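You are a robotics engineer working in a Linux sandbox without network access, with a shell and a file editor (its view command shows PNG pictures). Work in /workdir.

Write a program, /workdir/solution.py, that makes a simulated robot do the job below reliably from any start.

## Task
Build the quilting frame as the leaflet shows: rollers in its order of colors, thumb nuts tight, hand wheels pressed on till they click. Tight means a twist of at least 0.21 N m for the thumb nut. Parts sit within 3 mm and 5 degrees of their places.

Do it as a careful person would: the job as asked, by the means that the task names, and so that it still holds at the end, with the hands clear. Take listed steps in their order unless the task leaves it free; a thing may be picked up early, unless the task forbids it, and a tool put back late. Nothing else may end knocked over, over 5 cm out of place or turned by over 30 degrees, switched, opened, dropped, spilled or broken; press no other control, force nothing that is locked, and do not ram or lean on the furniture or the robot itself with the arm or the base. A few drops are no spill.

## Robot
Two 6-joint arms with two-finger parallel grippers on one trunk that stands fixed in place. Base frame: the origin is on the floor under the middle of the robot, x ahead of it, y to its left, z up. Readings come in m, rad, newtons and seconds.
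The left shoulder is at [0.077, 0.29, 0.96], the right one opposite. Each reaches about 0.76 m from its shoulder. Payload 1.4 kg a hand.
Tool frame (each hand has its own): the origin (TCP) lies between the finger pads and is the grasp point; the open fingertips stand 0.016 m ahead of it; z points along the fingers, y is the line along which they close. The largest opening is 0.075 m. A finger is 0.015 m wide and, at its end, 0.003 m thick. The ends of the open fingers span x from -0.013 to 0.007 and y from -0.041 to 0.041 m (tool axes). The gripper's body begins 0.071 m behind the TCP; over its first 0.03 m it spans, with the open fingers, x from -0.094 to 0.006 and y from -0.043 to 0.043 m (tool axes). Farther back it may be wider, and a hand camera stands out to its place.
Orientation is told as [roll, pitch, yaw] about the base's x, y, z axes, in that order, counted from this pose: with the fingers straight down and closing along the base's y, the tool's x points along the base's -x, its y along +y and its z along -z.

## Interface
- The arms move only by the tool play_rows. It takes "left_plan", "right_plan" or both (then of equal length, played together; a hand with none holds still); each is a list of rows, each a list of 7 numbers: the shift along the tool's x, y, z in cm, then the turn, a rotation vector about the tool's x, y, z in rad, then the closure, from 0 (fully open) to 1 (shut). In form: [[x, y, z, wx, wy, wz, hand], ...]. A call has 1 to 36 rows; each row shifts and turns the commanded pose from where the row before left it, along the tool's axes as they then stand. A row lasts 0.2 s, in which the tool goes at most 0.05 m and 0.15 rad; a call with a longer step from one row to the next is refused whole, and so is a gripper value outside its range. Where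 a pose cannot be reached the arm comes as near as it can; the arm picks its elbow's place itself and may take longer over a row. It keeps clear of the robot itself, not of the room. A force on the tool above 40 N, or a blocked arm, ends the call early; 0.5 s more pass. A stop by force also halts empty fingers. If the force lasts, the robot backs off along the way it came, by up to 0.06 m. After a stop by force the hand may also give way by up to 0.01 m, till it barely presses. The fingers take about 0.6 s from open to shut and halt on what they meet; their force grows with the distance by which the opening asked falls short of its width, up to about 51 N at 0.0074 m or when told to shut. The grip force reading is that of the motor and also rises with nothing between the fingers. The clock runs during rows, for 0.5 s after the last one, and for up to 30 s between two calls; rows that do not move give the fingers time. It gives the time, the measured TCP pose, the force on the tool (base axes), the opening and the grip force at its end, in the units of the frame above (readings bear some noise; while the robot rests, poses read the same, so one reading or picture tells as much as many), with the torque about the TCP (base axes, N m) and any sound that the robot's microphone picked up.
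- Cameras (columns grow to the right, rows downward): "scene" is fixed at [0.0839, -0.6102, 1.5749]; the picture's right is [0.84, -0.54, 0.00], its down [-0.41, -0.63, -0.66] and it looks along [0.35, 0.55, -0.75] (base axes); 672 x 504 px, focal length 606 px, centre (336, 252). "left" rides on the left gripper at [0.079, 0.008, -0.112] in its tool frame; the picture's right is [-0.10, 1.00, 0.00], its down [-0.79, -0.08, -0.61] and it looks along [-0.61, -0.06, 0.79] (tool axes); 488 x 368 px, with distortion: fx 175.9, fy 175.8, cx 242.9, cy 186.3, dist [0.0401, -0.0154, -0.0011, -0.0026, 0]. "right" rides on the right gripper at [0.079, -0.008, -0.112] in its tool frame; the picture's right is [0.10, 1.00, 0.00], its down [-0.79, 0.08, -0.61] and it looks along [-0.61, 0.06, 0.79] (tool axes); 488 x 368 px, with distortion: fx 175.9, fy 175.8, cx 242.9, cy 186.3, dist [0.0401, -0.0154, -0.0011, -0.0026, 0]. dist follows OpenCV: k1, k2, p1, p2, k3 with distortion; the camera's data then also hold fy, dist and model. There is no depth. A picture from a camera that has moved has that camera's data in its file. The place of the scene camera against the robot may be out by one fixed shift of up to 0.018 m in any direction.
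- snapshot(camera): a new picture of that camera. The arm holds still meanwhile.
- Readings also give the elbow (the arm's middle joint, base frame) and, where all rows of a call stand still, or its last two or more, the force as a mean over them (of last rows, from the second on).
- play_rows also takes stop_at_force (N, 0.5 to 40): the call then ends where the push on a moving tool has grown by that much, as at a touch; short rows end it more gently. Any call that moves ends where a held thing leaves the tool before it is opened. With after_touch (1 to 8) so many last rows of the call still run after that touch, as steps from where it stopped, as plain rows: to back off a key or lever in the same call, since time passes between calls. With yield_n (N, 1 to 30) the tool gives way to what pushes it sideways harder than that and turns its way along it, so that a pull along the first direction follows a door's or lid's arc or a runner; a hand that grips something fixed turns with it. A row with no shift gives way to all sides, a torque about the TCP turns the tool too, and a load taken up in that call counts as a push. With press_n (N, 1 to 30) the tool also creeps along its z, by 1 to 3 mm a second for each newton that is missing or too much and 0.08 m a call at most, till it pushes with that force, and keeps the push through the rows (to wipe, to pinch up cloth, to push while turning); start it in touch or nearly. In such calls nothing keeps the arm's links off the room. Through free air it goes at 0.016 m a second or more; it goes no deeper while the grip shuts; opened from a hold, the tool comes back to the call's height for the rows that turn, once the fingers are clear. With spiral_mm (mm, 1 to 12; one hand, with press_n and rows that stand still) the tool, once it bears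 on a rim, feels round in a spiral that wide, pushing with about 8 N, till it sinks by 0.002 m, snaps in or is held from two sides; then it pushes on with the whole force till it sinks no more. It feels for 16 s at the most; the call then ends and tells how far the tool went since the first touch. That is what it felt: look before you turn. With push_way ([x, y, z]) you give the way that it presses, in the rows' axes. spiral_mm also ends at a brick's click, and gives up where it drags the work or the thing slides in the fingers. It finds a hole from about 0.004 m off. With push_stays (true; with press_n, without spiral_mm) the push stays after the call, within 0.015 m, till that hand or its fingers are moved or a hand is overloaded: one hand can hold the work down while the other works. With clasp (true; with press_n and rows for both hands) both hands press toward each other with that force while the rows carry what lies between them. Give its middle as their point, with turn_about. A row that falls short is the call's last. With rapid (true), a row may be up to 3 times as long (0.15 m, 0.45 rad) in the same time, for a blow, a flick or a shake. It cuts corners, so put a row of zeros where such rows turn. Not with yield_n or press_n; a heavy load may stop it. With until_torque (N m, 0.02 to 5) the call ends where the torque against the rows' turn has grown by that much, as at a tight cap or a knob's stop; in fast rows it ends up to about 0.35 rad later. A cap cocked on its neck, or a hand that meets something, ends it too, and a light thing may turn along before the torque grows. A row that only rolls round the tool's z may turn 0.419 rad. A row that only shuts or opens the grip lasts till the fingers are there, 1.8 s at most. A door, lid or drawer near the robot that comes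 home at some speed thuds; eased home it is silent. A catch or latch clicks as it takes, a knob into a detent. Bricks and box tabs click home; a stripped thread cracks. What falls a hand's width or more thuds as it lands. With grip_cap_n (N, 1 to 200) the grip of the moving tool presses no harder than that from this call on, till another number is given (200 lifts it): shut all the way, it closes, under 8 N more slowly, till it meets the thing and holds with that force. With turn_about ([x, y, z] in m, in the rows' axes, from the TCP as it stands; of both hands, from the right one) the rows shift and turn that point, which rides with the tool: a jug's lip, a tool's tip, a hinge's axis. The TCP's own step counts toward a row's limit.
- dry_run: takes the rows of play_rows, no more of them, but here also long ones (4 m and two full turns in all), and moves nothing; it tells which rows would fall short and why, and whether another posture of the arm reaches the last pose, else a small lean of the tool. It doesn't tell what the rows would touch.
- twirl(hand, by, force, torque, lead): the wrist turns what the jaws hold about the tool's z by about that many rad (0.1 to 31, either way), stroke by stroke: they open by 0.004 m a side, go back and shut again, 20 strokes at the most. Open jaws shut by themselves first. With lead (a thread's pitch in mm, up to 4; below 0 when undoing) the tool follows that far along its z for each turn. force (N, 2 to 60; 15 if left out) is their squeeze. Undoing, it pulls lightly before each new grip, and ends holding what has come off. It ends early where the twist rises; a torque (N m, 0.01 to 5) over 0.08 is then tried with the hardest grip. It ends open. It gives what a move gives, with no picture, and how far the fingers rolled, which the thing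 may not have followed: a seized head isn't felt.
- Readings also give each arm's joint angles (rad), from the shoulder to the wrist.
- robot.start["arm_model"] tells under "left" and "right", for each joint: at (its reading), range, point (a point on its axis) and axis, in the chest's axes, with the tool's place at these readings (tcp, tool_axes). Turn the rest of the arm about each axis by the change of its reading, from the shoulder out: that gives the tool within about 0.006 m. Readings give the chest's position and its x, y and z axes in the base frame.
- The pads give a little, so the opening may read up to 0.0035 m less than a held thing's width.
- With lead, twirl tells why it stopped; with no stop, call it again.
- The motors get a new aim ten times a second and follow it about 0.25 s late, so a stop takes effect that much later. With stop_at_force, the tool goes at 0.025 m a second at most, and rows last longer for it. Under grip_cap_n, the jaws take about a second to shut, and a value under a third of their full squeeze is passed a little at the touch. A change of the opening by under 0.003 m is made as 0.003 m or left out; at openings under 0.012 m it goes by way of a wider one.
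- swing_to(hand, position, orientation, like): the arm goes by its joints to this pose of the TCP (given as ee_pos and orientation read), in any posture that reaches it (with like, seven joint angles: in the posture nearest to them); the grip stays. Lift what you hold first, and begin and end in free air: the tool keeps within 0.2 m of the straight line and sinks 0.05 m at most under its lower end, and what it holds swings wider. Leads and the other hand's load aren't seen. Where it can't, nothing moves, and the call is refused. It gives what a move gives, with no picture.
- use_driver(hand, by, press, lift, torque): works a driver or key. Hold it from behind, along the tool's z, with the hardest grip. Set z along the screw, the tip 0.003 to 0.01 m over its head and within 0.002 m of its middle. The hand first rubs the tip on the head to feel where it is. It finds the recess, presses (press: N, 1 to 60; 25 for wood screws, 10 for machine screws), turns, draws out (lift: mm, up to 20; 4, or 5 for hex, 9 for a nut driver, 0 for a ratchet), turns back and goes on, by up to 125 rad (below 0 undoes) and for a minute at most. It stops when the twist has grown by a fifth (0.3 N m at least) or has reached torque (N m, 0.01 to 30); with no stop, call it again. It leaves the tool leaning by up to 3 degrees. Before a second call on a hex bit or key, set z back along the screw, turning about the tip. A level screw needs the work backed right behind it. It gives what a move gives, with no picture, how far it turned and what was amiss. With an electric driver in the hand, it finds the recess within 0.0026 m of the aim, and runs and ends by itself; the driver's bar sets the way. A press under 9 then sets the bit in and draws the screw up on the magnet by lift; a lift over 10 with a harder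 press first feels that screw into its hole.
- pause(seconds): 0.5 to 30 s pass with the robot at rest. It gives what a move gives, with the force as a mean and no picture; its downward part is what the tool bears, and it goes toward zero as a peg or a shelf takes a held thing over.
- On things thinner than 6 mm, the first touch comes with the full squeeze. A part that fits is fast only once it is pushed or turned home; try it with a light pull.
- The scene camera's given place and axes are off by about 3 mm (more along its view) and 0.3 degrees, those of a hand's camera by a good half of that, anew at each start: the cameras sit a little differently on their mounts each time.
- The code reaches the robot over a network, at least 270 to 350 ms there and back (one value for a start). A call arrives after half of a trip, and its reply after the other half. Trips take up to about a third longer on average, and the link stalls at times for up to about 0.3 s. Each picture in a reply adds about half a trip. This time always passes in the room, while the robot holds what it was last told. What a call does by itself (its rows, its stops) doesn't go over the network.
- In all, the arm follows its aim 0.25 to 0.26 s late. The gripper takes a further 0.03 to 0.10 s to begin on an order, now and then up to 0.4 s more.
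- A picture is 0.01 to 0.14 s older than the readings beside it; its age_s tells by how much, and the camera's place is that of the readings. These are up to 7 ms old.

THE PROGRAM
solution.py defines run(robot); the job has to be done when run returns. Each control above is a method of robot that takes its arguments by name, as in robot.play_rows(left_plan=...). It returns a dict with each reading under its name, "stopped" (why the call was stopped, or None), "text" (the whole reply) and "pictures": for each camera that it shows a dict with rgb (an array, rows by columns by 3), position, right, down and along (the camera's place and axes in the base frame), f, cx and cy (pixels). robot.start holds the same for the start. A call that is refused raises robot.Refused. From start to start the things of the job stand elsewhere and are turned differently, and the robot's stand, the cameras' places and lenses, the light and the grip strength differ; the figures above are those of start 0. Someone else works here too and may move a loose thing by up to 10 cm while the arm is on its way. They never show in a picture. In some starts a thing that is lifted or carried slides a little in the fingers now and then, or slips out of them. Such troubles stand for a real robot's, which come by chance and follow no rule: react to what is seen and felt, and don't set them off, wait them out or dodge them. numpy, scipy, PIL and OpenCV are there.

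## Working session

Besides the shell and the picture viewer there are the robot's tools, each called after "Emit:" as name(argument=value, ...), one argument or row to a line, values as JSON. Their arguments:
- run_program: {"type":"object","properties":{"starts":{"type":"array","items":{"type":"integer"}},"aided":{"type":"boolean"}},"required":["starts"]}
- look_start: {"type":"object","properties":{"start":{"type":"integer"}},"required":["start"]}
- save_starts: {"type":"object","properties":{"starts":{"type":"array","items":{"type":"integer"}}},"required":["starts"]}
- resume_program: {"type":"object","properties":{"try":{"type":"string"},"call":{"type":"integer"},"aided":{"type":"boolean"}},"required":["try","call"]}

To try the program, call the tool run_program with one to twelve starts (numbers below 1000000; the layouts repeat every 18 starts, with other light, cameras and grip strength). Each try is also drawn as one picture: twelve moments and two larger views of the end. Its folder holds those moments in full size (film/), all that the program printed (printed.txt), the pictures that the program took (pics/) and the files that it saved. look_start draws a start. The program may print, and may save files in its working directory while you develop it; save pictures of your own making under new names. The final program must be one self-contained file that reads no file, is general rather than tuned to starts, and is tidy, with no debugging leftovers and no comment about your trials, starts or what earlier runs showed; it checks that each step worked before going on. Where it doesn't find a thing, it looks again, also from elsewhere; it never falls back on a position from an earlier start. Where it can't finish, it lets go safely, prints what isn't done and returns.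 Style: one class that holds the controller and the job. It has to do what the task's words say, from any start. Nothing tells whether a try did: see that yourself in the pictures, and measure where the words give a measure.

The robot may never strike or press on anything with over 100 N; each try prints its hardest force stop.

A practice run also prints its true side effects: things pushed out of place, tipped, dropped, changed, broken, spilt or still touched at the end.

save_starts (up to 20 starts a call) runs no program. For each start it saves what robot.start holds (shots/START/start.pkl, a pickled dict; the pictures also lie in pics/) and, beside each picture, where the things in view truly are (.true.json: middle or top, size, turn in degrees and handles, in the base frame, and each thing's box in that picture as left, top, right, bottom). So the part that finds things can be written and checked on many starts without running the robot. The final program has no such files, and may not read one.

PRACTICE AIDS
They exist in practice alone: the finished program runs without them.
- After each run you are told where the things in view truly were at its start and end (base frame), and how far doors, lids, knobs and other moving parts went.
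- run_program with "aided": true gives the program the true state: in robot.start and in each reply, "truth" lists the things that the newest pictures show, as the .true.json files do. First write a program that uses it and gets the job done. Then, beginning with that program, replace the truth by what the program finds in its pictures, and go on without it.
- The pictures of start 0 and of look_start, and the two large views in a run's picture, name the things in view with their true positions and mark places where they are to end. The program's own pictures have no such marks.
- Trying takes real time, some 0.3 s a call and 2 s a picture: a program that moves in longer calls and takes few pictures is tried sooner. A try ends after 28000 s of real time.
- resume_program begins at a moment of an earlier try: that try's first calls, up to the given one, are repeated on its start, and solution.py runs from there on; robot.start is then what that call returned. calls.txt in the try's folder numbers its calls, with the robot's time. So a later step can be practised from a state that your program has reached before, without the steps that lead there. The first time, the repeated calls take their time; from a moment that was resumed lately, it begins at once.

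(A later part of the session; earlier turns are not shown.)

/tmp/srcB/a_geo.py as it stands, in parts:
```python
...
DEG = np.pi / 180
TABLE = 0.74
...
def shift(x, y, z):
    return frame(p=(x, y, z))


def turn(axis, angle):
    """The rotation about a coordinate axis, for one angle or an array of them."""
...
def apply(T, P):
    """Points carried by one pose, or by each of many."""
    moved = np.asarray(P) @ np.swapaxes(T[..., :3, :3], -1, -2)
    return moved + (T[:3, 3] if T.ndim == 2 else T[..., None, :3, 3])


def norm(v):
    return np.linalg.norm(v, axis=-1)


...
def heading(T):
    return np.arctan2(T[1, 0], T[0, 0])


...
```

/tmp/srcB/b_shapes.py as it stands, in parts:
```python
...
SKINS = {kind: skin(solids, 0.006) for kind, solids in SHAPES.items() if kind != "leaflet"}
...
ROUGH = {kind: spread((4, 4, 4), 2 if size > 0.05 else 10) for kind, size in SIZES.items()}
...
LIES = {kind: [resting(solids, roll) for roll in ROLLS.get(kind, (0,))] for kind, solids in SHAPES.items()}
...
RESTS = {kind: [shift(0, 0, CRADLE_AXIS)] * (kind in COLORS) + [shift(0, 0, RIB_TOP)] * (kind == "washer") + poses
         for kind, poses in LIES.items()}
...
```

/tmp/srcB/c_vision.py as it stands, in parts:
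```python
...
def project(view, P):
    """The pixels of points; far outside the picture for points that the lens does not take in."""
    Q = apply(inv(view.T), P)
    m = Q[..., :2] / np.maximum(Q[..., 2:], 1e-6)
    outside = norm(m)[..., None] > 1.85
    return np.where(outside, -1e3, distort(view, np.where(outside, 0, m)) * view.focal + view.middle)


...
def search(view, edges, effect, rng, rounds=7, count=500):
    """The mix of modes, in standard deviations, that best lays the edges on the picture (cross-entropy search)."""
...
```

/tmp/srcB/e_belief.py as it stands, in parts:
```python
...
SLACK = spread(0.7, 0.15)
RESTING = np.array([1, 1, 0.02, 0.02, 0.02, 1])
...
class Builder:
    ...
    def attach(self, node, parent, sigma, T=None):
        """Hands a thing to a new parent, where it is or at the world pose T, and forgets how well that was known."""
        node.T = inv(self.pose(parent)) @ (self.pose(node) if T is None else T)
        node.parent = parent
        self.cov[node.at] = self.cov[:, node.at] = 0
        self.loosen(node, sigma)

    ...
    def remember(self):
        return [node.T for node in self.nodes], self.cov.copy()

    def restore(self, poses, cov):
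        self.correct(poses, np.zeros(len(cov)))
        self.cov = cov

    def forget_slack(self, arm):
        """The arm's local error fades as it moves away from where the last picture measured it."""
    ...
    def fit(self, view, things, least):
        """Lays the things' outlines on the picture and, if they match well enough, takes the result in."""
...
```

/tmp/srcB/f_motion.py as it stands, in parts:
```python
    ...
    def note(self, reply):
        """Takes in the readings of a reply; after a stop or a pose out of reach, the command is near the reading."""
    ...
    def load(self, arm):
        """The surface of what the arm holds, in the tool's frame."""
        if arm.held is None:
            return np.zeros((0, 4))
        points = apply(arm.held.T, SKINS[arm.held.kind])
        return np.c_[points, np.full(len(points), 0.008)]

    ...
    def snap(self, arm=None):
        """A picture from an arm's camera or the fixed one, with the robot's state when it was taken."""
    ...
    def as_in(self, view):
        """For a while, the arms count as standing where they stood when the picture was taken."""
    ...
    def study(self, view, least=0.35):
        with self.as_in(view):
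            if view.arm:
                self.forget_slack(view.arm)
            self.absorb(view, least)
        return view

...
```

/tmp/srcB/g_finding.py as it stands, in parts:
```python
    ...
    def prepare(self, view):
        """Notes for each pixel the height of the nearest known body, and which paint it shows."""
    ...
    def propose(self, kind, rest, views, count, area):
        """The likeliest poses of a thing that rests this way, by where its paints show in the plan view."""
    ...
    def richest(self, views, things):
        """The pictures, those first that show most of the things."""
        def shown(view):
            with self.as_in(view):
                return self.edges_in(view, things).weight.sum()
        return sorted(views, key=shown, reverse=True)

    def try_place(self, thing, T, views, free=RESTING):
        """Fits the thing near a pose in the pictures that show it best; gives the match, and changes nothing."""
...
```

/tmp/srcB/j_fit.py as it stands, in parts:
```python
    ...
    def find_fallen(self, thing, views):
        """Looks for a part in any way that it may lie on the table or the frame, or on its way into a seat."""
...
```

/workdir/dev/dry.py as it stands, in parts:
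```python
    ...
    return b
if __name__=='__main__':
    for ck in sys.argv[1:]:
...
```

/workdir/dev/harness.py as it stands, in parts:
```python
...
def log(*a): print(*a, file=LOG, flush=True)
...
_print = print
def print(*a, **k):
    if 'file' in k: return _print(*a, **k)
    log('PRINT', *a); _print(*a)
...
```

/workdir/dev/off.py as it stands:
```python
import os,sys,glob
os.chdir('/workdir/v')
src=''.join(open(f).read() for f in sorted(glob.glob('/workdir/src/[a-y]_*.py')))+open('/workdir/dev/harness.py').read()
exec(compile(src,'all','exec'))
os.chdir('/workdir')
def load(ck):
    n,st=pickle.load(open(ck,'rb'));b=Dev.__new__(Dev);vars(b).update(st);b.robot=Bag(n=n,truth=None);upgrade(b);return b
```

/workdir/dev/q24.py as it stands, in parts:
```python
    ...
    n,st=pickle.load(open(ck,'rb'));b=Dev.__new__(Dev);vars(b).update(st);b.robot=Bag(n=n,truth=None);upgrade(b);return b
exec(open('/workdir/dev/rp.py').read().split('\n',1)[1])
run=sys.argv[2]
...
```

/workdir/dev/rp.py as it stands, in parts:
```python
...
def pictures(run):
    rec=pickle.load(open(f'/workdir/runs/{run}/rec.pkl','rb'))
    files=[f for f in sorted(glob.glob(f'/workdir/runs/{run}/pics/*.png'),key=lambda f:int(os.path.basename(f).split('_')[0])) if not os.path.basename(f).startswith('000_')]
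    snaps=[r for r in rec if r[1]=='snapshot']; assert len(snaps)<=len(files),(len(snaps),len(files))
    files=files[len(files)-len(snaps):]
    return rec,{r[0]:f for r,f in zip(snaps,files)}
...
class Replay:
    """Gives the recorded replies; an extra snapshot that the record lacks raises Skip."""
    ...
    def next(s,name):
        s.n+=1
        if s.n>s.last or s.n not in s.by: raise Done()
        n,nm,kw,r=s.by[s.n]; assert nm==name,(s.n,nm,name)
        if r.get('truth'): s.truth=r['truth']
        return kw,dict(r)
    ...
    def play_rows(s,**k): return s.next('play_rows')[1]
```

```bash
cd /workdir; cat > dev/q25.py <<'EOF'
# list the find_again cases with their truth
import glob,re,pickle,numpy as np
KIND={'cheek':'side cheek','rail':'cap rail','washer':'washer','wheel':'hand wheel','nut':'thumb nut','base':'frame base'}
cases=[]
for run in sorted(glob.glob('runs/02[789]_start*')):
    try: L=open(run+'/log.txt').read().split('\n'); rec={r[0]:r for r in pickle.load(open(run+'/rec.pkl','rb'))}
    except Exception: continue
    n0=None
    for l in L:
        m=re.search(r'CHECKPOINT lost(\d+)',l)
        if m: n0=int(m.group(1))
        m=re.match(r'\[(\d+) .*FIND (\w+) (.*)',l)
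        if m:
            n1,kind,rest=int(m.group(1)),m.group(2),m.group(3)
            if rest.startswith('lost'): continue
            v=[np.array(x.split(','),float) for x in re.findall(r'array\(\[(.*?)\]\)',rest)]
            c=[t for n in range(n0+1,n1+1) for t in (rec[n][3].get('truth') or []) if t['name']==KIND.get(kind,kind+' roller') or t['name'].startswith(kind)]
            t=min(c[::-1],key=lambda t:np.linalg.norm(np.subtract(t['centre'],v[0])[:2]),default=None)
            ok=t and np.linalg.norm(np.subtract(t['centre'],v[0])[:2])<.06
            print(run[5:],n0,n1,kind,v[0],'tilt %.0f'%np.degrees(np.arccos(np.clip(v[1][2],-1,1))),(t['centre'],t['tilt']) if ok else None)
            cases.append((run[5:],n0,n1,kind,v[0],t if ok else None))
pickle.dump(cases,open('v/cases.pkl','wb'))
EOF
python3 dev/q25.py; cat v/q24B.txt
```

```text
027_start37 253 259 rail [ 0.596 -0.385  0.75 ] tilt 90 ([0.594, -0.374, 0.75], 90)
027_start41 90 110 cheek [0.673 0.011 0.75 ] tilt 90 None
028_start54 62 70 cheek [ 0.559 -0.125  0.758] tilt 0 ([0.556, -0.116, 0.785], 0)
028_start54 85 93 rail [ 0.525 -0.187  0.75 ] tilt 91 ([0.521, -0.185, 0.75], 90)
028_start54 489 497 nut [ 0.481 -0.412  0.739] tilt 3 None
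028_start54 529 537 washer [0.524 0.311 0.741] tilt 0 None
028_start55 30 38 cheek [ 0.485 -0.169  0.75 ] tilt 90 ([0.493, -0.196, 0.75], 90)
028_start55 135 143 rail [ 0.613 -0.394  0.739] tilt 0 None
028_start55 175 183 nut [ 0.586 -0.335  0.756] tilt 180 None
028_start55 197 236 washer [0.523 0.481 0.739] tilt 3 None
028_start56 62 70 cheek [ 0.543 -0.161  0.739] tilt 0 ([0.543, -0.161, 0.767], 0)
028_start56 115 123 rail [ 0.536 -0.365  0.74 ] tilt 0 ([0.535, -0.365, 0.747], 0)
028_start56 155 163 nut [ 0.517 -0.388  0.757] tilt 180 None
028_start56 252 261 white [0.405 0.185 0.752] tilt 0 ([0.404, 0.178, 0.752], 90)
028_start56 274 282 white [0.57 0.22 0.76] tilt 0 None
028_start56 301 324 white [ 0.7   -0.072  0.753] tilt 0 None
028_start56 338 346 washer [0.487 0.319 0.741] tilt 3 ([0.487, 0.318, 0.741], 0)
028_start56 348 356 washer [0.487 0.319 0.742] tilt 3 ([0.487, 0.318, 0.741], 0)
028_start57 29 38 cheek [ 0.49  -0.199  0.75 ] tilt 89 ([0.491, -0.166, 0.75], 90)
028_start57 131 140 rail [0.553 0.009 0.757] tilt 0 ([0.545, 0.017, 0.765], 0)
028_start58 30 38 cheek [ 0.535 -0.2    0.751] tilt 88 ([0.536, -0.172, 0.75], 90)
028_start58 83 91 rail [ 0.55  -0.225  0.741] tilt 0 ([0.548, -0.226, 0.747], 0)
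028_start58 492 532 washer [0.648 0.068 0.828] tilt 0 None
028_start58 580 588 nut [ 0.478 -0.431  0.756] tilt 176 ([0.477, -0.431, 0.748], 180)
028_start59 47 55 cheek [ 0.552 -0.039  0.758] tilt 0 ([0.55, -0.041, 0.785], 0)
028_start59 134 142 rail [ 0.58  -0.384  0.75 ] tilt 91 ([0.575, -0.39, 0.75], 90)
028_start59 638 675 wheel [0.696 0.326 0.752] tilt 79 ([0.706, 0.32, 0.749], 0)
028_start59 693 701 wheel [0.408 0.058 0.74 ] tilt 4 ([0.406, 0.055, 0.749], 0)
028_start59 734 775 washer [ 0.699 -0.156  0.763] tilt 7 None
028_start59 815 823 washer [0.505 0.311 0.741] tilt 3 ([0.501, 0.31, 0.744], 15)
028_start59 855 863 nut [ 0.39  -0.437  0.757] tilt 180 ([0.39, -0.438, 0.748], 180)
028_start60 62 70 cheek [ 0.492 -0.209  0.751] tilt 90 ([0.495, -0.224, 0.75], 90)
028_start60 134 142 rail [ 0.568 -0.255  0.739] tilt 0 ([0.574, -0.242, 0.747], 0)
028_start60 307 328 wheel [0.743 0.213 0.753] tilt 91 ([0.759, 0.214, 0.749], 0)
028_start60 342 350 nut [ 0.523 -0.411  0.74 ] tilt 0 ([0.531, -0.398, 0.748], 0)
028_start60 382 390 washer [0.481 0.304 0.74 ] tilt 0 ([0.485, 0.315, 0.741], 0)
028_start61 60 68 cheek [ 0.532 -0.027  0.758] tilt 0 ([0.532, -0.018, 0.785], 0)
028_start61 68 114 washer [0.691 0.404 0.755] tilt 0 ([0.687, 0.413, 0.756], 0)
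028_start61 140 148 cheek [0.554 0.07  0.758] tilt 0 ([0.555, 0.079, 0.785], 0)
028_start61 196 204 rail [ 0.53  -0.244  0.75 ] tilt 91 ([0.533, -0.229, 0.75], 90)
028_start61 276 286 washer [0.514 0.41  0.747] tilt 3 None
028_start61 336 345 wheel [0.417 0.103 0.759] tilt 175 None
028_start61 414 423 orange [ 0.548 -0.084  0.767] tilt 0 None
028_start62 62 70 cheek [ 0.538 -0.252  0.74 ] tilt 0 ([0.541, -0.251, 0.767], 0)
028_start62 115 123 rail [ 0.55  -0.175  0.739] tilt 0 ([0.553, -0.173, 0.747], 0)
028_start62 480 488 washer [0.425 0.351 0.745] tilt 5 ([0.427, 0.351, 0.741], 180)
028_start63 106 114 rail [ 0.656 -0.358  0.738] tilt 0 ([0.659, -0.36, 0.747], 0)
028_start64 30 38 cheek [ 0.524 -0.219  0.75 ] tilt 89 ([0.528, -0.191, 0.75], 90)
028_start64 154 162 rail [ 0.579 -0.386  0.74 ] tilt 0 ([0.579, -0.384, 0.747], 0)
028_start64 195 208 white [0.553 0.217 0.76 ] tilt 0 None
028_start64 405 429 washer [0.529 0.444 0.741] tilt 4 ([0.523, 0.445, 0.744], 164)
028_start64 547 576 white [ 0.702 -0.074  0.753] tilt 0 None
028_start64 576 584 nut [ 0.705 -0.337  0.739] tilt 0 None
028_start64 584 622 washer [0.696 0.031 0.755] tilt 0 None
028_start66 30 38 cheek [ 0.522 -0.25   0.75 ] tilt 89 ([0.518, -0.217, 0.75], 90)
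028_start66 101 109 cheek [ 0.497 -0.185  0.751] tilt 90 ([0.498, -0.207, 0.75], 90)
028_start66 174 182 rail [ 0.563 -0.259  0.739] tilt 0 ([0.563, -0.253, 0.747], 0)
028_start66 232 242 blue [0.674 0.016 0.777] tilt 3 ([0.629, 0.034, 0.804], 110)
028_start66 245 271 blue [0.676 0.012 0.773] tilt 0 ([0.629, 0.034, 0.804], 110)
028_start66 274 299 blue [0.678 0.006 0.775] tilt 4 ([0.629, 0.034, 0.804], 110)
028_start66 373 382 wheel [0.644 0.342 0.753] tilt 84 ([0.657, 0.352, 0.749], 0)
028_start66 393 401 wheel [0.72  0.376 0.738] tilt 4 ([0.716, 0.38, 0.749], 0)
029_start73 62 70 cheek [ 0.582 -0.26   0.74 ] tilt 0 ([0.573, -0.257, 0.767], 0)
029_start76 529 536 nut [ 0.747 -0.404  0.74 ] tilt 0 None
029_start76 548 556 nut [ 0.713 -0.377  0.747] tilt 55 None
029_start76 568 576 nut [ 0.682 -0.373  0.757] tilt 177 None
029_start76 860 868 nut [ 0.578 -0.402  0.74 ] tilt 0 None
029_start78 415 422 nut [ 0.728 -0.332  0.741] tilt 0 None
029_start78 861 868 base [ 0.507 -0.121  0.74 ] tilt 0 ([0.508, -0.121, 0.792], 0)
029_start78 919 927 nut [ 0.719 -0.335  0.745] tilt 7 None
029_start82 1004 1012 wheel [ 0.395 -0.269  0.762] tilt 177 ([0.393, -0.264, 0.749], 0)
```

```bash
cd /workdir; cat > dev/q26.py <<'EOF'
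# benchmark: fallen round parts, searched again in the recorded views
exec(open('/workdir/dev/rp.py').read())
def case(run,n0,n1,kind):
    b=load(f'runs/{run}/ck_lost{n0}.pkl'); b.save_views=False; b.say=lambda *a:None
    b.robot=R=Replay(run,n0,n1); views=[]
    thing=[t for t in b.things if t.kind==kind and t.lost][0]
    while R.n<n1:
        nm=R.by[R.n+1]
        if nm[1]=='snapshot': views.append(b.study(b.snap(b.arms.get(nm[2]['camera']))))
        else: b.note(R.play_rows())
    return b,thing,views
def tilt(T): return np.degrees(np.arccos(np.clip(T[2,2],-1,1)))
CASES=[c for c in pickle.load(open('v/cases.pkl','rb')) if c[3] in ('nut','wheel')]
if __name__=='__main__':
    for i,(run,n0,n1,kind,p,t) in enumerate(CASES):
        if len(sys.argv)>1 and str(i) not in sys.argv[1:]: continue
        try: b,thing,views=case(run,n0,n1,kind)
        except Exception as e: _print(i,run,'ERR',repr(e)[:80]); continue
        views=views[-5:] if len(views)>6 else views
        t0=time.time(); b.find_fallen(thing,views)
        _print(i,run,n0,kind,t and (t['centre'],t['tilt']),'->',None if thing.lost else (thing.T[:3,3],round(tilt(thing.T))),['%.2f/%.2f:%.0f@%.0f'%(o.match,o.merit,tilt(o.T),1e3*(apply(o.T,SKINS[kind])[:,2].min()-TABLE)) for o in b.offers[:5]],'%.0fs'%(time.time()-t0),flush=True)
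EOF
export OMP_NUM_THREADS=1 OPENBLAS_NUM_THREADS=1; timeout 560 python3 dev/q26.py; cat v/q24B.txt
```

```text
0 028_start54 489 nut None -> (array([ 0.481, -0.412,  0.74 ]), 2) ['0.70/1.06:2@-0', '0.61/0.93:178@5', '0.59/0.84:55@-2', '0.57/0.84:49@-3', '0.25/0.55:89@0'] 6s
1 028_start55 175 nut None -> None ['0.25/0.47:179@-1', '0.22/0.46:3@-2', '0.24/0.34:0@95', '0.24/0.34:0@97', '0.10/0.32:90@0'] 6s
2 028_start56 155 nut None -> (array([ 0.517, -0.388,  0.757]), 179) ['0.70/1.05:179@-0', '0.63/0.94:2@-6', '0.53/0.75:47@-6', '0.51/0.72:35@-5', '0.45/0.70:99@-5'] 7s
3 028_start58 580 nut ([0.477, -0.431, 0.748], 180) -> (array([ 0.479, -0.431,  0.756]), 179) ['0.65/0.99:179@-1', '0.63/0.96:2@-5', '0.49/0.72:50@-4', '0.45/0.71:42@-1', '0.40/0.67:85@-2'] 6s
4 028_start59 638 wheel ([0.706, 0.32, 0.749], 0) -> None ['0.44/0.51:2@-1', '0.37/0.45:95@-4', '0.32/0.39:51@-4', '0.32/0.39:51@-2', '0.29/0.35:179@-1'] 7s
5 028_start59 693 wheel ([0.406, 0.055, 0.749], 0) -> (array([0.41 , 0.056, 0.738]), 5) ['0.65/0.95:5@-3', '0.64/0.89:60@-6', '0.58/0.84:39@0', '0.55/0.81:108@-5', '0.49/0.75:74@-2'] 7s
6 028_start59 855 nut ([0.39, -0.438, 0.748], 180) -> (array([ 0.391, -0.437,  0.736]), 2) ['0.63/0.92:2@-5', '0.60/0.92:180@-1', '0.52/0.75:31@-3', '0.43/0.66:110@-5', '0.34/0.55:34@4'] 6s
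7 028_start60 307 wheel ([0.759, 0.214, 0.749], 0) -> None ['0.65/0.72:4@-1', '0.34/0.42:57@-4', '0.31/0.41:94@-2', '0.31/0.39:54@-3', '0.29/0.38:88@0'] 8s
8 028_start60 342 nut ([0.531, -0.398, 0.748], 0) -> (array([ 0.524, -0.41 ,  0.739]), 1) ['0.70/0.94:1@-1', '0.55/0.78:179@2', '0.24/0.45:46@-2', '0.17/0.43:0@0', '0.16/0.42:90@0'] 7s
9 028_start61 336 wheel None -> (array([0.418, 0.104, 0.757]), 178) ['0.74/1.00:178@-1', '0.61/0.86:8@-3', '0.66/0.86:54@-3', '0.56/0.77:45@-0', '0.52/0.75:83@-0'] 6s
10 028_start64 576 nut None -> (array([ 0.707, -0.338,  0.739]), 0) ['0.55/0.84:0@-1', '0.46/0.65:44@-2', '0.37/0.60:177@-3', '0.24/0.51:90@-1', '0.24/0.51:92@-1'] 6s
11 028_start66 373 wheel ([0.657, 0.352, 0.749], 0) -> None ['0.73/0.80:1@-1', '0.42/0.56:98@-1', '0.37/0.51:90@2', '0.39/0.49:56@-2', '0.33/0.43:54@-2'] 6s
12 028_start66 393 wheel ([0.716, 0.38, 0.749], 0) -> (array([0.72 , 0.377, 0.738]), 0) ['0.82/1.12:0@-2', '0.56/0.86:175@-1', '0.55/0.72:91@-7', '0.49/0.64:51@-4', '0.41/0.55:56@-2'] 5s
13 029_start76 529 nut None -> (array([ 0.747, -0.404,  0.739]), 0) ['0.76/1.09:0@-1', '0.39/0.65:180@-1', '0.24/0.48:48@0', '0.16/0.47:90@0', '0.14/0.45:90@0'] 6s
14 029_start76 548 nut None -> (array([ 0.707, -0.384,  0.742]), 5) ['0.51/0.79:5@2', '0.50/0.77:48@-0', '0.41/0.66:44@1', '0.10/0.41:90@0', '0.15/0.40:0@0'] 6s
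15 029_start76 568 nut None -> None ['0.34/0.63:90@0', '0.23/0.52:92@-2', '0.15/0.37:48@0', '0.16/0.24:90@87', '0.02/0.24:0@0'] 5s
16 029_start76 860 nut None -> (array([ 0.578, -0.402,  0.74 ]), 2) ['0.63/0.89:2@-0', '0.47/0.70:172@3', '0.30/0.61:91@-1', '0.42/0.56:88@88', '0.12/0.43:90@0'] 6s
17 029_start78 415 nut None -> (array([ 0.728, -0.332,  0.742]), 2) ['0.75/1.03:2@2', '0.67/0.88:52@1', '0.61/0.85:178@6', '0.57/0.79:46@0', '0.55/0.77:89@-0'] 7s
18 029_start78 919 nut None -> (array([ 0.707, -0.334,  0.756]), 93) ['0.40/0.64:93@2', '0.37/0.62:3@3', '0.38/0.62:45@2', '0.36/0.60:92@1', '0.32/0.55:174@5'] 5s
19 029_start82 1004 wheel ([0.393, -0.264, 0.749], 0) -> (array([ 0.395, -0.271,  0.741]), 0) ['0.60/0.94:0@1', '0.51/0.85:178@-2', '0.54/0.83:50@-1', '0.53/0.81:46@-0', '0.41/0.68:78@-3'] 7s
72 [0.093 0.1  ] left tilt 50 bel-true [0.7 0.2] slips 0 lens [array([ 1.5, -0.7, -0.8]), array([-1.3, -0.1, -0.1])]
Mishap: the left hand did not get through: stopped in row 3 (left hand): it sank and bears again, or is held from two sides; the commanded pose is now the measured one.
Mishap: an arm did not get through: stopped in row 3 (left hand): it sank and bears again, or is held from two sides; the commanded pose is now the measured one.
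Mishap: an arm did not get through: stopped in row 3 (left hand): it sank and bears again, or is held from two sides; the commanded pose is now the measured one.
Mishap: an arm did not get through: stopped in row 3 (left hand): it sank and bears again, or is held from two sides; the commanded pose is now the measured one.
Mishap: an arm did not get through: stopped in row 3 (left hand): it sank and bears again, or is held from two sides; the commanded pose is now the measured one.
Mishap: an arm did not get through: stopped in row 3 (left hand): it sank and bears again, or is held from two sides; the commanded pose is now the measured one.
Mishap: an arm did not get through: stopped in row 3 (left hand): it sank and bears again, or is held from two sides; the commanded pose is now the measured one.
ERR 328 Trouble('an arm did not get through: stopped in row 3 (left hand): it sank and bears again, or is held from two sides; the commanded pose is now the measured one')
The washer catches on its way in.
75 [0.093 0.1  ] left tilt 35 bel-true [ 44.9 -54. ] slips 0 lens [array([1.9, 0.1, 0.3]), array([ 0.6,  0.4, -1.1])]
75 [ 0.093 -0.1  ] left tilt 50 bel-true [-0.3 -2.3] slips 0 lens [array([1.9, 0.1, 0.1]), array([ 0.6,  0.4, -1.2])]
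75 [-0.093  0.1  ] left tilt 20 bel-true [0.4 0.5] slips 0 lens [array([1.9, 0.1, 0.1]), array([ 0.6,  0.4, -1.1])]
75 [-0.093 -0.1  ] left tilt 30 bel-true [-0.8 -1.3] slips 0 lens [array([1.7, 0.2, 0. ]), array([ 0.7,  0.4, -1.1])]
done
The rail catches on its way in.
The rail catches on its way in.
ERR 253 AssertionError()
```

```bash
cd /workdir; cat > dev/q27.py <<'EOF'
exec(open('/workdir/dev/q26.py').read().split("if __name__")[0])
tiles=[]
for i in sys.argv[1:]:
    run,n0,n1,kind,p,t=CASES[int(i)]; b,thing,views=case(run,n0,n1,kind); row=[]
    for v in views[-4:]:
        c=project(v,np.r_[p[:2],.749][None])[0]; M=np.array([[6,0,150-6*c[0]],[0,6,150-6*c[1]]]); im=cv2.warpAffine(v.rgb[...,::-1].astype(np.uint8),M,(300,300),flags=cv2.INTER_CUBIC)
        row.append(im[::-1,::-1] if v.arm else im)
    tiles.append(np.hstack(row))
cv2.imwrite('v/a.png',np.vstack(tiles))
EOF
python3 dev/q27.py 1 14 15 18; cat v/q24B.txt | grep -v Mishap | tail -8
```

```text
75 [0.093 0.1  ] left tilt 35 bel-true [ 44.9 -54. ] slips 0 lens [array([1.9, 0.1, 0.3]), array([ 0.6,  0.4, -1.1])]
75 [ 0.093 -0.1  ] left tilt 50 bel-true [-0.3 -2.3] slips 0 lens [array([1.9, 0.1, 0.1]), array([ 0.6,  0.4, -1.2])]
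75 [-0.093  0.1  ] left tilt 20 bel-true [0.4 0.5] slips 0 lens [array([1.9, 0.1, 0.1]), array([ 0.6,  0.4, -1.1])]
75 [-0.093 -0.1  ] left tilt 30 bel-true [-0.8 -1.3] slips 0 lens [array([1.7, 0.2, 0. ]), array([ 0.7,  0.4, -1.1])]
done
The rail catches on its way in.
The rail catches on its way in.
ERR 253 AssertionError()
```

View /workdir/v/a.png

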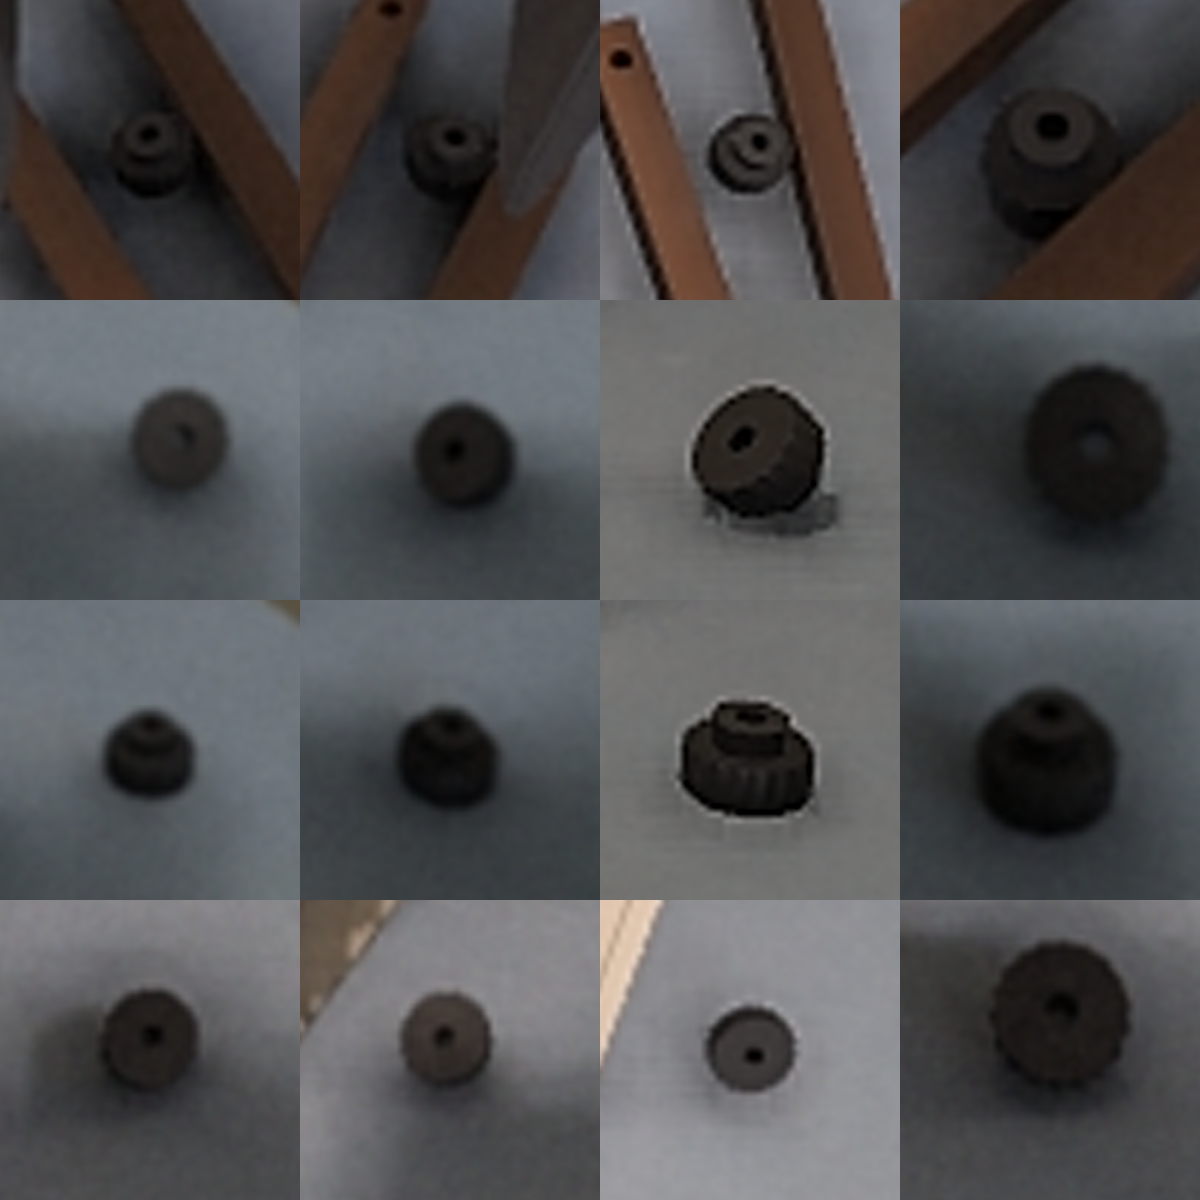

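```bash
cd /workdir; cat > dev/q28.py <<'EOF'
exec(open('/workdir/dev/q26.py').read().split("if __name__")[0])
for i in sys.argv[1:]:
    run,n0,n1,kind,p,t=CASES[int(i)]; b,thing,views=case(run,n0,n1,kind)
    for v in views: b.prepare(v)
    for rest in RESTS[kind]:
        for m,T in b.propose(kind,rest,views,2,None):
            out=[]
            for free in (1,RESTING):
                tr=b.try_place(thing,T,views,free); out.append('%.2f t%.0f z%.0f d%s'%(tr.match,tilt(tr.T),1e3*(apply(tr.T,SKINS[kind])[:,2].min()-TABLE),(1e3*(tr.T-T)[:2,3]).round()))
            _print(i,'%.0f'%tilt(T),'%.2f'%m,T[:3,3],'yaw %.0f'%(heading(T)/DEG),out)
    _print(p)
EOF
python3 dev/q28.py 15 1 14 18
```

```text
15 0 0.44 [0.364 0.457 0.74 ] yaw -2 ['0.01 t0 z0 d[0. 0.]', '0.02 t0 z0 d[0. 0.]']
15 0 0.42 [0.363 0.431 0.74 ] yaw -2 ['0.02 t0 z0 d[0. 0.]', '0.07 t0 z0 d[0. 0.]']
15 48 0.44 [0.357 0.433 0.746] yaw 98 ['0.00 t48 z0 d[0. 0.]', '0.01 t48 z0 d[0. 0.]']
15 48 0.43 [0.356 0.455 0.746] yaw 78 ['0.11 t48 z0 d[0. 0.]', '0.11 t48 z0 d[0. 0.]']
15 90 0.57 [0.332 0.338 0.753] yaw 78 ['0.34 t90 z1 d[-8.  2.]', '0.33 t90 z0 d[-8.  2.]']
15 90 0.57 [0.354 0.331 0.753] yaw -102 ['0.23 t92 z-2 d[-7.  1.]', '0.15 t90 z0 d[0. 0.]']
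15 180 0.44 [0.369 0.479 0.757] yaw -2 ['0.01 t180 z0 d[0. 0.]', '0.18 t180 z0 d[0. 0.]']
15 180 0.42 [0.368 0.451 0.757] yaw -2 ['0.01 t180 z0 d[0. 0.]', '0.00 t180 z0 d[0. 0.]']
[ 0.682 -0.373  0.757]
1 0 0.48 [ 0.586 -0.334  0.74 ] yaw 0 ['0.22 t3 z-2 d[-3. -0.]', '0.24 t0 z0 d[-5. -1.]']
1 0 0.45 [0.374 0.518 0.74 ] yaw 0 ['0.01 t0 z0 d[0. 0.]', '0.01 t0 z0 d[0. 0.]']
1 48 0.47 [0.37  0.518 0.746] yaw 80 ['0.08 t48 z0 d[0. 0.]', '0.07 t48 z0 d[0. 0.]']
1 48 0.42 [0.38  0.47  0.746] yaw 180 ['0.05 t48 z0 d[0. 0.]', '0.04 t48 z0 d[0. 0.]']
1 90 0.46 [0.85  0.154 0.753] yaw 0 ['0.00 t90 z0 d[0. 0.]', '0.00 t90 z0 d[0. 0.]']
1 90 0.45 [0.374 0.51  0.753] yaw 160 ['0.10 t90 z0 d[0. 0.]', '0.05 t90 z0 d[0. 0.]']
1 180 0.45 [ 0.588 -0.334  0.757] yaw 0 ['0.24 t179 z-1 d[-1. -0.]', '0.23 t180 z0 d[-2. -0.]']
1 180 0.41 [0.37  0.52  0.757] yaw 0 ['0.05 t180 z0 d[0. 0.]', '0.02 t180 z0 d[0. 0.]']
[ 0.586 -0.335  0.756]
14 0 0.57 [ 0.709 -0.384  0.74 ] yaw -2 ['0.51 t6 z2 d[-1. -0.]', '0.28 t0 z0 d[ 1. -1.]']
14 0 0.49 [0.708 0.501 0.74 ] yaw -2 ['0.20 t0 z0 d[0. 0.]', '0.16 t0 z0 d[0. 0.]']
14 48 0.53 [ 0.711 -0.376  0.746] yaw -42 ['0.51 t48 z-0 d[ 2. -3.]', '0.51 t49 z-0 d[ 1. -2.]']
14 48 0.51 [0.72  0.504 0.746] yaw -122 ['0.12 t48 z0 d[0. 0.]', '0.10 t48 z0 d[0. 0.]']
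14 90 0.64 [0.681 0.475 0.753] yaw 58 ['0.05 t90 z0 d[0. 0.]', '0.07 t90 z0 d[0. 0.]']
14 90 0.62 [0.701 0.465 0.753] yaw -122 ['0.09 t90 z0 d[0. 0.]', '0.10 t90 z0 d[0. 0.]']
14 180 0.47 [0.695 0.487 0.757] yaw -2 ['0.11 t180 z0 d[0. 0.]', '0.15 t180 z0 d[0. 0.]']
14 180 0.45 [0.708 0.507 0.757] yaw -2 ['0.15 t180 z0 d[ 0. -0.]', '0.09 t180 z0 d[0. 0.]']
[ 0.713 -0.377  0.747]
18 0 0.50 [ 0.719 -0.334  0.74 ] yaw -0 ['0.37 t3 z3 d[ 2. -1.]', '0.35 t0 z0 d[ 6. -2.]']
18 0 0.19 [0.406 0.378 0.74 ] yaw -0 ['0.11 t0 z0 d[0. 0.]', '0.11 t0 z0 d[0. 0.]']
18 48 0.48 [ 0.723 -0.328  0.746] yaw -41 ['0.38 t45 z2 d[ 1. -2.]', '0.35 t48 z0 d[ 5. -2.]']
18 48 0.44 [ 0.713 -0.346  0.746] yaw 160 ['0.33 t44 z4 d[2. 3.]', '0.29 t48 z0 d[4. 1.]']
18 90 0.49 [ 0.707 -0.332  0.753] yaw 80 ['0.39 t93 z2 d[-0. -2.]', '0.33 t90 z0 d[ 4. -2.]']
18 90 0.49 [ 0.729 -0.336  0.753] yaw -100 ['0.35 t93 z1 d[ 3. -2.]', '0.35 t90 z0 d[ 5. -2.]']
18 180 0.46 [ 0.721 -0.334  0.757] yaw -0 ['0.33 t173 z5 d[ 3. -2.]', '0.27 t180 z0 d[ 4. -3.]']
18 180 0.18 [ 0.576 -0.249  0.757] yaw -0 ['0.13 t180 z0 d[0. 0.]', '0.16 t180 z0 d[0. 0.]']
[ 0.719 -0.335  0.745]
```

```bash
cd /workdir; cat > dev/q29.py <<'EOF'
exec(open('/workdir/dev/q26.py').read().split("if __name__")[0])
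def tp(self, thing, T, views, free):
    before = self.remember(); self.attach(thing, None, ROUGH[thing.kind] * free, T); good=shown=0; paint=[]
    for view in views:
        with self.as_in(view):
            if view.arm: self.forget_slack(view.arm)
            self.fit(view, [thing], 0.35)
        good += thing.match * thing.shown; shown += thing.shown
    P=thing.T; self.restore(*before); return good/(shown+8),P
for i,(run,n0,n1,kind,p,t) in enumerate(CASES):
    if i in (4,7,11) or len(sys.argv)>1 and str(i) not in sys.argv[1:]: continue
    b,thing,views=case(run,n0,n1,kind); t0=time.time()
    L=open(f'runs/{run}/log.txt').read(); l=[x for x in L.split('\n') if x.startswith('[%d '%n1) and 'FIND' in x][0]
    import re; v=[np.array(x.split(','),float) for x in re.findall(r'array\(\[(.*?)\]\)',l)]
    mid=v[0][:2]
    b.attach(thing,None,SLACK,shift(*mid,TABLE)); vs=b.richest(views,[thing])[:3]; res=[]
    for rest in LIES[kind]:
        best=(0,)
        for yaw in np.arange(0,360,30 if abs(rest[2,2])<.9 else 360)*DEG:
            T=turn(Z,yaw)@rest; c=apply(T,SKINS[kind]).mean(0); T=shift(*(mid-c[:2]),TABLE)@T
            m,P=tp(b,thing,T,vs,RESTING); best=max(best,(m,round(heading(P)/DEG)))
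        res.append('%.0f:%.2f'%(tilt(rest),best[0]))
    _print(i,kind,t and t['tilt'],res,'%.0fs'%(time.time()-t0),flush=True)
EOF
export OMP_NUM_THREADS=1 OPENBLAS_NUM_THREADS=1; timeout 570 python3 dev/q29.py; cat v/q24B.txt | grep -v Mishap | tail -5
```

```text
0 nut None ['0:0.73', '48:0.59', '90:0.50', '180:0.43'] 2s
1 nut None ['0:0.27', '48:0.30', '90:0.27', '180:0.47'] 2s
2 nut None ['0:0.39', '48:0.48', '90:0.47', '180:0.75'] 2s
3 nut 180 ['0:0.58', '48:0.58', '90:0.43', '180:0.69'] 2s
5 wheel 0 ['0:0.57', '53:0.53', '90:0.46', '180:0.53'] 2s
6 nut 180 ['0:0.55', '48:0.49', '90:0.35', '180:0.73'] 1s
8 nut 0 ['0:0.71', '48:0.59', '90:0.55', '180:0.55'] 1s
9 wheel None ['0:0.51', '53:0.60', '90:0.54', '180:0.75'] 1s
10 nut None ['0:0.72', '48:0.56', '90:0.50', '180:0.28'] 1s
12 wheel 0 ['0:0.78', '53:0.51', '90:0.43', '180:0.57'] 2s
13 nut None ['0:0.77', '48:0.59', '90:0.49', '180:0.35'] 1s
14 nut None ['0:0.39', '48:0.68', '90:0.55', '180:0.31'] 2s
15 nut None ['0:0.35', '48:0.34', '90:0.35', '180:0.72'] 2s
16 nut None ['0:0.67', '48:0.50', '90:0.44', '180:0.39'] 1s
17 nut None ['0:0.74', '48:0.62', '90:0.58', '180:0.36'] 1s
18 nut None ['0:0.34', '48:0.61', '90:0.48', '180:0.26'] 1s
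19 wheel 0 ['0:0.56', '53:0.52', '90:0.39', '180:0.45'] 1s
81 [ 0.093 -0.1  ] left tilt 45 bel-true [-0.7 -2.5] slips 0 lens [array([-0.2,  1.1, -0.7]), array([-0.3, -0.5,  0.3])]
The washer catches on its way in.
81 [-0.093  0.1  ] left tilt 1 bel-true [ 0.5 -0.9] slips 0 lens [array([-0.3,  1.1, -0.6]), array([-0.3, -0.5,  0.3])]
81 [-0.093 -0.1  ] left tilt 1 bel-true [-0.1 -0.1] slips 0 lens [array([-0.2,  1.1, -0.6]), array([-0.3, -0.5,  0.3])]
done
```

```bash
cd /workdir; cat > dev/q30.py <<'EOF'
import pickle,re,sys,numpy as np,glob
np.set_printoptions(precision=1,suppress=True,legacy='1.25',linewidth=200)
# far right washer: true offset from the stud (by the base's truth) against the believed one, step by step
for run in sorted(glob.glob('runs/029*')):
    L=open(f'{run}/log.txt').read().split('\n'); rec={r[0]:r[3] for r in pickle.load(open(f'{run}/rec.pkl','rb'))}
    for i,l in enumerate(L):
        if 'PUT '+sys.argv[1] in l and sys.argv[2] in l:
            j=next((j for j in range(i+1,len(L)) if 'SEATED' in L[j] or 'PUT' in L[j] or 'Mishap' in L[j]),None)
            seg=L[i:j]; N=lambda s:int(re.match(r'\[(\d+)',s).group(1)); H=[k for k,s in enumerate(seg) if 'HELD' in s]
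            if not H: continue
            st=[s for s in seg[H[0]:] if 'steer' in s][:5]; out=[]
            name={'washer':'washer','nut':'thumb nut'}[sys.argv[1]]
            end=[t for t in rec[N(L[j]) if L[j][0]=='[' else N(st[-1])].get('truth') or [] if t['name']==name]
            for s in st:
                T=rec[N(s)].get('truth') or []; w=[t for t in T if t['name']==name and t['foot_top_z'][0]>.84]; B=[t for t in T if t['name']=='frame base']
                if not w or not B: continue
                a=np.radians((B[0]['yaw']+135)%90-45); sx,sy=map(float,l.split('[')[-1].split()[:2])
                stud=np.array(B[0]['centre'][:2])+np.array([[np.cos(a),-np.sin(a)],[np.sin(a),np.cos(a)]])@(sx,sy)
                E=np.array(s.split('[')[2].split(']')[0].split(),float)
                out.append(E[:2]-1e3*(np.array(w[0]['centre'][:2])-stud))
            take=[s for s in seg if 'TAKE' in s][-1]
            print(run[-2:],take.split(']')[2].split()[0],take.split()[-1],*out,'C' if any('catches' in s for s in seg) else '')
EOF
python3 dev/q30.py washer "0.093 -0.1 " | grep -v "^\S* \S* \S* $"; echo; python3 dev/q30.py washer "[0.093 0.1 "
```

```text
72 left 50 [-2. -1.] [-2.6 -1. ] [-1.   0.7] [-0.3  0.9] [-1.   1.6] C
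72 left 30 [-1.8  1.5] [-1.7  2.3] [-1.6  2.3] [-2.   2.4] [-2.3  1.8] 
73 left 50 [-3.8  0.5] [-4.4  0.4] [-3.3  1.7] [-3.6  1. ] [-3.8  0.9] C
73 left 30 [ 0.8 -1. ] [ 0.6 -1.8] [ 0.9 -1.3] [ 0.5 -0.9] [ 1.  -1.4] 
74 left 50 [-1.2 -2.7] [-1.8 -3.2] [-0.9 -2.5] [-1.1 -3. ] [-0.7 -2.5] 
74 left 20 [-1.3 -0.7] [-1.4 -0.8] [-0.2 -0.4] [-0.6 -0.9] 
75 left 50 [ 0.1 -3.6] [-0.4 -3.6] [ 0.2 -1.5] [ 0.6 -2.2] [ 0.6 -2.2] 
75 left 30 [-0.6 -1. ] [-1.6 -2. ] [ 0.  -1.9] [-0.5 -1.9] [-0.7 -1.6] 
76 left 50 [-0.1 -2.6] [ 0.7 -2. ] [ 0.9 -1.5] [ 0.9 -2.9] [ 0.8 -2.7] C
76 left 25 [ 0.5 -1.9] [ 0.2 -2.1] [ 1.2 -2.2] [ 0.8 -2.1] [ 1.  -2.2] C
78 left 50 [-1.6 -1.2] [-1.8 -1.9] [-0.3 -1.1] [-0.7 -1.4] [-0.6 -2. ] 
78 left 25 [-0.5 -0.5] [-0.7 -0.3] [-0.3 -0.4] [0.7 0.1] [-0.1 -0.2] 
79 left 50 [ 0.2 -3.6] [ 0.2 -3.5] [ 1.8 -2.8] [ 1.2 -3. ] [ 1.7 -3. ] 
79 left 25 [-1.2 -0.4] [-1.  -0.1] [0.3 0. ] [-0.1  0. ] [0.6 0.6] 
80 left 50 [-1.2 -1.2] [-1.6 -0.8] [-0.5 -0.7] [-0.9 -0.3] [-1.1 -1. ] C
80 left 30 [0.5 0.2] [-0.6 -0.7] [-0.2  0.5] [-0.9  0.2] [ 0.  -0.5] 
81 left 45 [ 0.4 -2.2] [ 1.  -2.6] [ 0.3 -1.8] [-0.5 -2.7] [-0.5 -2.6] 
81 left 0 [-0.2  0.6] [-0.4  1.2] [-0.6  0.7] [-1.1  0.3] [-0.7  0.9] 
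82 left 50 [ 0.3 -1.6] [-0.4 -1. ] [ 0.4 -1.2] [ 0.1 -1. ] [-0.3 -1.7] C
82 left 25 [1.  0.9] [0.7 0.5] [1.6 0.8] [1.2 0.4] [1.3 0.3] 

72 left 50 [ 0.5 -0.3] [ 0.7 -0.5] [0.8 0.5] [0.9 0.5] [ 0.3 -0.2] 
73 left 50 [ 2.9 -2.5] [ 2.4 -3.1] [ 3.1 -1.7] [ 3.  -1.8] [ 3.2 -2.2] 
74 left 40 [ 0.2 -3.2] [ 0.7 -3.3] [ 1.4 -2.6] [ 1.6 -2.8] [ 1.1 -2.3] 
75 left 35 [-1.2 -1.5] [-1.8 -2.2] [-1.2 -0.6] [-1.1 -0.5] [-0.7 -0.9] C
76 left 35 [ 0.5 -1.6] [-0.5 -1.4] [-0.3 -0.6] [-0.1 -0.8] [ 0.1 -1.2] 
78 left 30 [ 0.4 -1. ] [ 0.4 -1.1] [ 0.8 -0.8] [ 0.1 -0.4] [ 0.7 -1.1] 
79 left 30 [ 1.4 -0.9] [ 1.7 -1.5] [ 1.6 -0.9] [ 2.4 -1.2] [ 2.5 -2.2] 
80 left 35 [ 0.8 -0.5] [ 1.6 -0.6] [ 0.5 -0.7] [ 0.5 -0.3] [ 1.1 -0.5] 
81 left 30 [1.4 0. ] [ 1.  -0.1] [-0.2 -0.3] [ 0.7 -0.8] [0.1 0. ] 
82 left 30 [ 0.9 -0.8] [ 0.2 -1.5] [ 0.3 -0.8] [ 0.1 -1.1] [ 0.3 -0.5] C
```

```bash
cd /workdir; for k in 74 75 79 81; do grep -A22 "PUT washer \[ 0.093 -0.1" runs/029_start$k/log.txt | head -0; awk '/PUT washer \[ 0.093 -0.1/{f=1} f&&/HELD/{c++} f&&c==2&&/look|steer/{print; n++} n>=9{exit}' runs/029_start$k/log.txt | cut -c1-190; echo; done; cat dev/ov.py
```

```text
[368 t=808 w=942] look 368 left jump [-0.054 -0.088  0.065  0.012 -0.002  0.008] ba9/207 or8/88 bl9/28 ch7/50 ch4/66 ra8/70 ra4/63 cr8/220 wh6/52 wh9/20 wh9/35 nu9/7 nu6/10 nu6/15 nu7/11 wa9
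[369 t=812 w=947]   steer l err [ 0.9  0.  -0.7  0.1 -0.2 -0.2] F [0.4, -0.3, 0.9] z 128.0
[370 t=814 w=949]   steer l err [-0.5  0.7 -0.7  0.1 -0.2 -0.2] F [-2.2, 1.3, 1.6] z 124.0
[371 t=814 w=951] look 371 left jump [ 0.272  0.08   0.53  -0.052 -0.088  0.071] ba8/204 or8/77 bl8/20 ch7/52 ch4/72 ra8/66 ra4/59 cr8/222 wh6/45 wh6/4 wh9/37 nu9/6 nu7/9 nu7/15 nu7/11 wa7/1
[372 t=817 w=953]   steer l err [-0.7  0.5  0.4  0.2 -0.1 -0.3] F [-2.8, 1.2, 0.7] z 122.0
[373 t=818 w=955]   steer l err [-0.1 -0.2  1.1  0.2 -0.1 -0.4] F [0.0, -0.3, 1.9] z 119.7
[374 t=820 w=957]   steer l err [-0.4 -0.4  0.9  0.2 -0.1 -0.4] F [0.0, 0.2, 0.9] z 116.5
[375 t=822 w=961]   steer l err [-0.3 -0.4  0.1  0.1 -0.2 -0.4] F [-0.3, -0.7, 2.3] z 112.8
[376 t=824 w=966]   steer l err [ 0.3 -0.1  0.3  0.2 -0.1 -0.3] F [-0.2, 0.1, 1.4] z 110.0

[365 t=854 w=1024] look 365 left jump [-0.042 -0.024 -0.011 -0.005 -0.006  0.009] ba8/196 or7/102 bl9/30 ch5/63 ch6/50 ra4/54 ra8/68 cr8/232 wh8/56 wh9/9 nu8/12 nu8/19 wa9/17 held moved [0.1
[366 t=858 w=1028]   steer l err [ 0.2  0.1  0.6 -0.1  0.1 -0. ] F [0.3, 0.1, 2.4] z 127.3
[367 t=860 w=1030]   steer l err [ 0.   0.3  1.2 -0.   0.2 -0.1] F [-0.4, 0.0, 1.7] z 123.9
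[368 t=860 w=1031] look 368 left jump [-0.081 -0.244 -0.058  0.029 -0.07  -0.044] ba8/202 or9/70 bl9/15 ch4/71 ch6/56 ra5/51 ra8/68 cr8/228 wh6/45 nu6/15 nu7/18 wa7/17 held moved [ 0.035  0.
[369 t=862 w=1034]   steer l err [-0.   0.6  0.6  0.   0.2 -0.1] F [-0.3, -0.7, 1.1] z 120.2
[370 t=863 w=1035]   steer l err [-0.   0.6  0.9  0.   0.2 -0.1] F [-0.7, -0.6, 2.3] z 117.5
[371 t=865 w=1038]   steer l err [ 0.6  0.3  0.1 -0.   0.1 -0.1] F [-0.9, -0.1, 3.3] z 113.7
[372 t=867 w=1041]   steer l err [ 0.3  0.1  0.8 -0.2  0.  -0.2] F [0.1, 0.7, 2.9] z 111.5
[373 t=868 w=1044]   steer l err [ 0.2  0.1  0.5 -0.1  0.1 -0.2] F [-0.7, 0.3, 1.7] z 108.1

[365 t=806 w=936] look 365 left jump [-0.024 -0.162  0.004  0.011 -0.007  0.009] ba8/184 or6/84 bl10/15 ch4/26 ch6/55 ra7/73 ra5/41 cr3/193 wh7/37 st9/22 wh10/39 wh9/48 wh8/28 nu7/18 nu8/15 
[366 t=810 w=940]   steer l err [-0.7 -0.5 -0.8 -0.1  0.1 -0.2] F [-4.7, 3.1, -0.1] z 127.3
[367 t=812 w=942]   steer l err [ 0.7 -1.1 -0.7 -0.2 -0.1 -0.2] F [0.1, -0.8, 1.0] z 123.4
[368 t=812 w=943] look 368 left jump [ 0.506  0.006  0.759 -0.008 -0.104  0.104] ba9/191 or7/87 bl10/9 ch3/27 ch6/60 ra7/81 ra5/48 cr3/185 wh8/39 st9/10 wh9/41 wh9/40 wh8/24 nu6/20 nu8/14 nu
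[369 t=814 w=945]   steer l err [ 0.8 -0.4 -0.6 -0.2 -0.1  0.1] F [5.0, -3.8, -0.5] z 120.6
[370 t=816 w=948]   steer l err [ 0.7 -0.3 -1.6 -0.   0.2  0.2] F [-4.5, 3.0, 1.0] z 116.6
[371 t=818 w=950]   steer l err [ 0.4 -0.  -0.3 -0.2 -0.1  0.3] F [5.9, -3.8, -0.3] z 114.9
[372 t=820 w=953]   steer l err [ 0.6 -0.2  0.5 -0.2 -0.1  0.3] F [-0.3, 0.6, 2.1] z 112.7
[373 t=822 w=956]   steer l err [ 0.4  0.   0.  -0.2 -0.   0.3] F [-0.9, 0.8, 1.6] z 109.2

[345 t=778 w=909] look 345 left jump [ 0.059 -0.066 -0.031  0.007  0.003  0.001] ba8/180 or6/79 bl10/9 ch5/20 ch5/39 ra6/27 ra8/57 cr7/191 wh6/31 wh9/49 wh9/43 wh8/42 nu8/18 nu8/17 nu5/15 nu
[346 t=782 w=912]   steer l err [ 1.4 -1.4  0.5 -0.  -0.5 -0.3] F [-2.6, 1.5, -1.1] z 127.3
[347 t=784 w=915]   steer l err [ 0.1 -0.7 -0.6  0.  -0.3 -0.2] F [0.3, 0.6, 2.6] z 122.3
[348 t=784 w=916] look 348 left jump [ 0.078  0.101  0.708 -0.036 -0.088  0.019] ba8/200 or7/68 bl10/9 ch7/22 ch5/41 ra6/30 ra8/55 cr7/201 wh6/36 wh9/42 wh9/48 wh8/35 nu8/18 nu8/15 nu7/16 nu
[349 t=786 w=918]   steer l err [ 0.4  0.8  0.4  0.1 -0.1  0. ] F [-1.4, 0.2, 1.4] z 120.1
[350 t=788 w=920]   steer l err [-0.1  1.  -0.6  0.2  0.2  0.1] F [-2.9, 0.9, -0.3] z 116.1
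[351 t=790 w=922]   steer l err [-0.2  1.   0.7  0.2  0.1  0.1] F [6.1, -2.1, 4.1] z 114.4
[352 t=791 w=926]   steer l err [-0.4  0.9  2.8  0.2  0.1  0.1] F [4.8, -1.0, 9.3] z 113.5
[353 t=793 w=930]   steer l err [-0.9  0.6  4.7  0.1 -0.1 -0. ] F [3.9, -1.8, 15.1] z 112.4

import sys,cv2,glob,os,numpy as np
# ov.py DIR cols x0 y0 w h scale n... : crops of overlays ('p' prefix: raw picture); n may be RUN:n
d=sys.argv[1];cols,x,y,w,h=map(int,sys.argv[2:7]);s=float(sys.argv[7]);ims=[]
if os.path.exists('v/a.png'): os.remove('v/a.png')
for n in sys.argv[8:]:
    if ':' in n: d,n=n.split(':')
    if n[0]=='p': im=cv2.imread(f'runs/{d}/r{int(n[1:]):04d}.png');im=cv2.resize(im,None,fx=2,fy=2,interpolation=cv2.INTER_CUBIC)
    else: im=cv2.imread(f'runs/{d}/o{int(n):04d}.jpg')
    im=cv2.resize(im[y:y+h,x:x+w],(int(w*s),int(h*s)),interpolation=cv2.INTER_CUBIC);cv2.putText(im,n,(4,16),0,.55,(0,255,255),1);ims.append(im)
while len(ims)%cols: ims.append(ims[0]*0)
cv2.imwrite('v/a.png',np.vstack([np.hstack(ims[i:i+cols]) for i in range(0,len(ims),cols)]))
```

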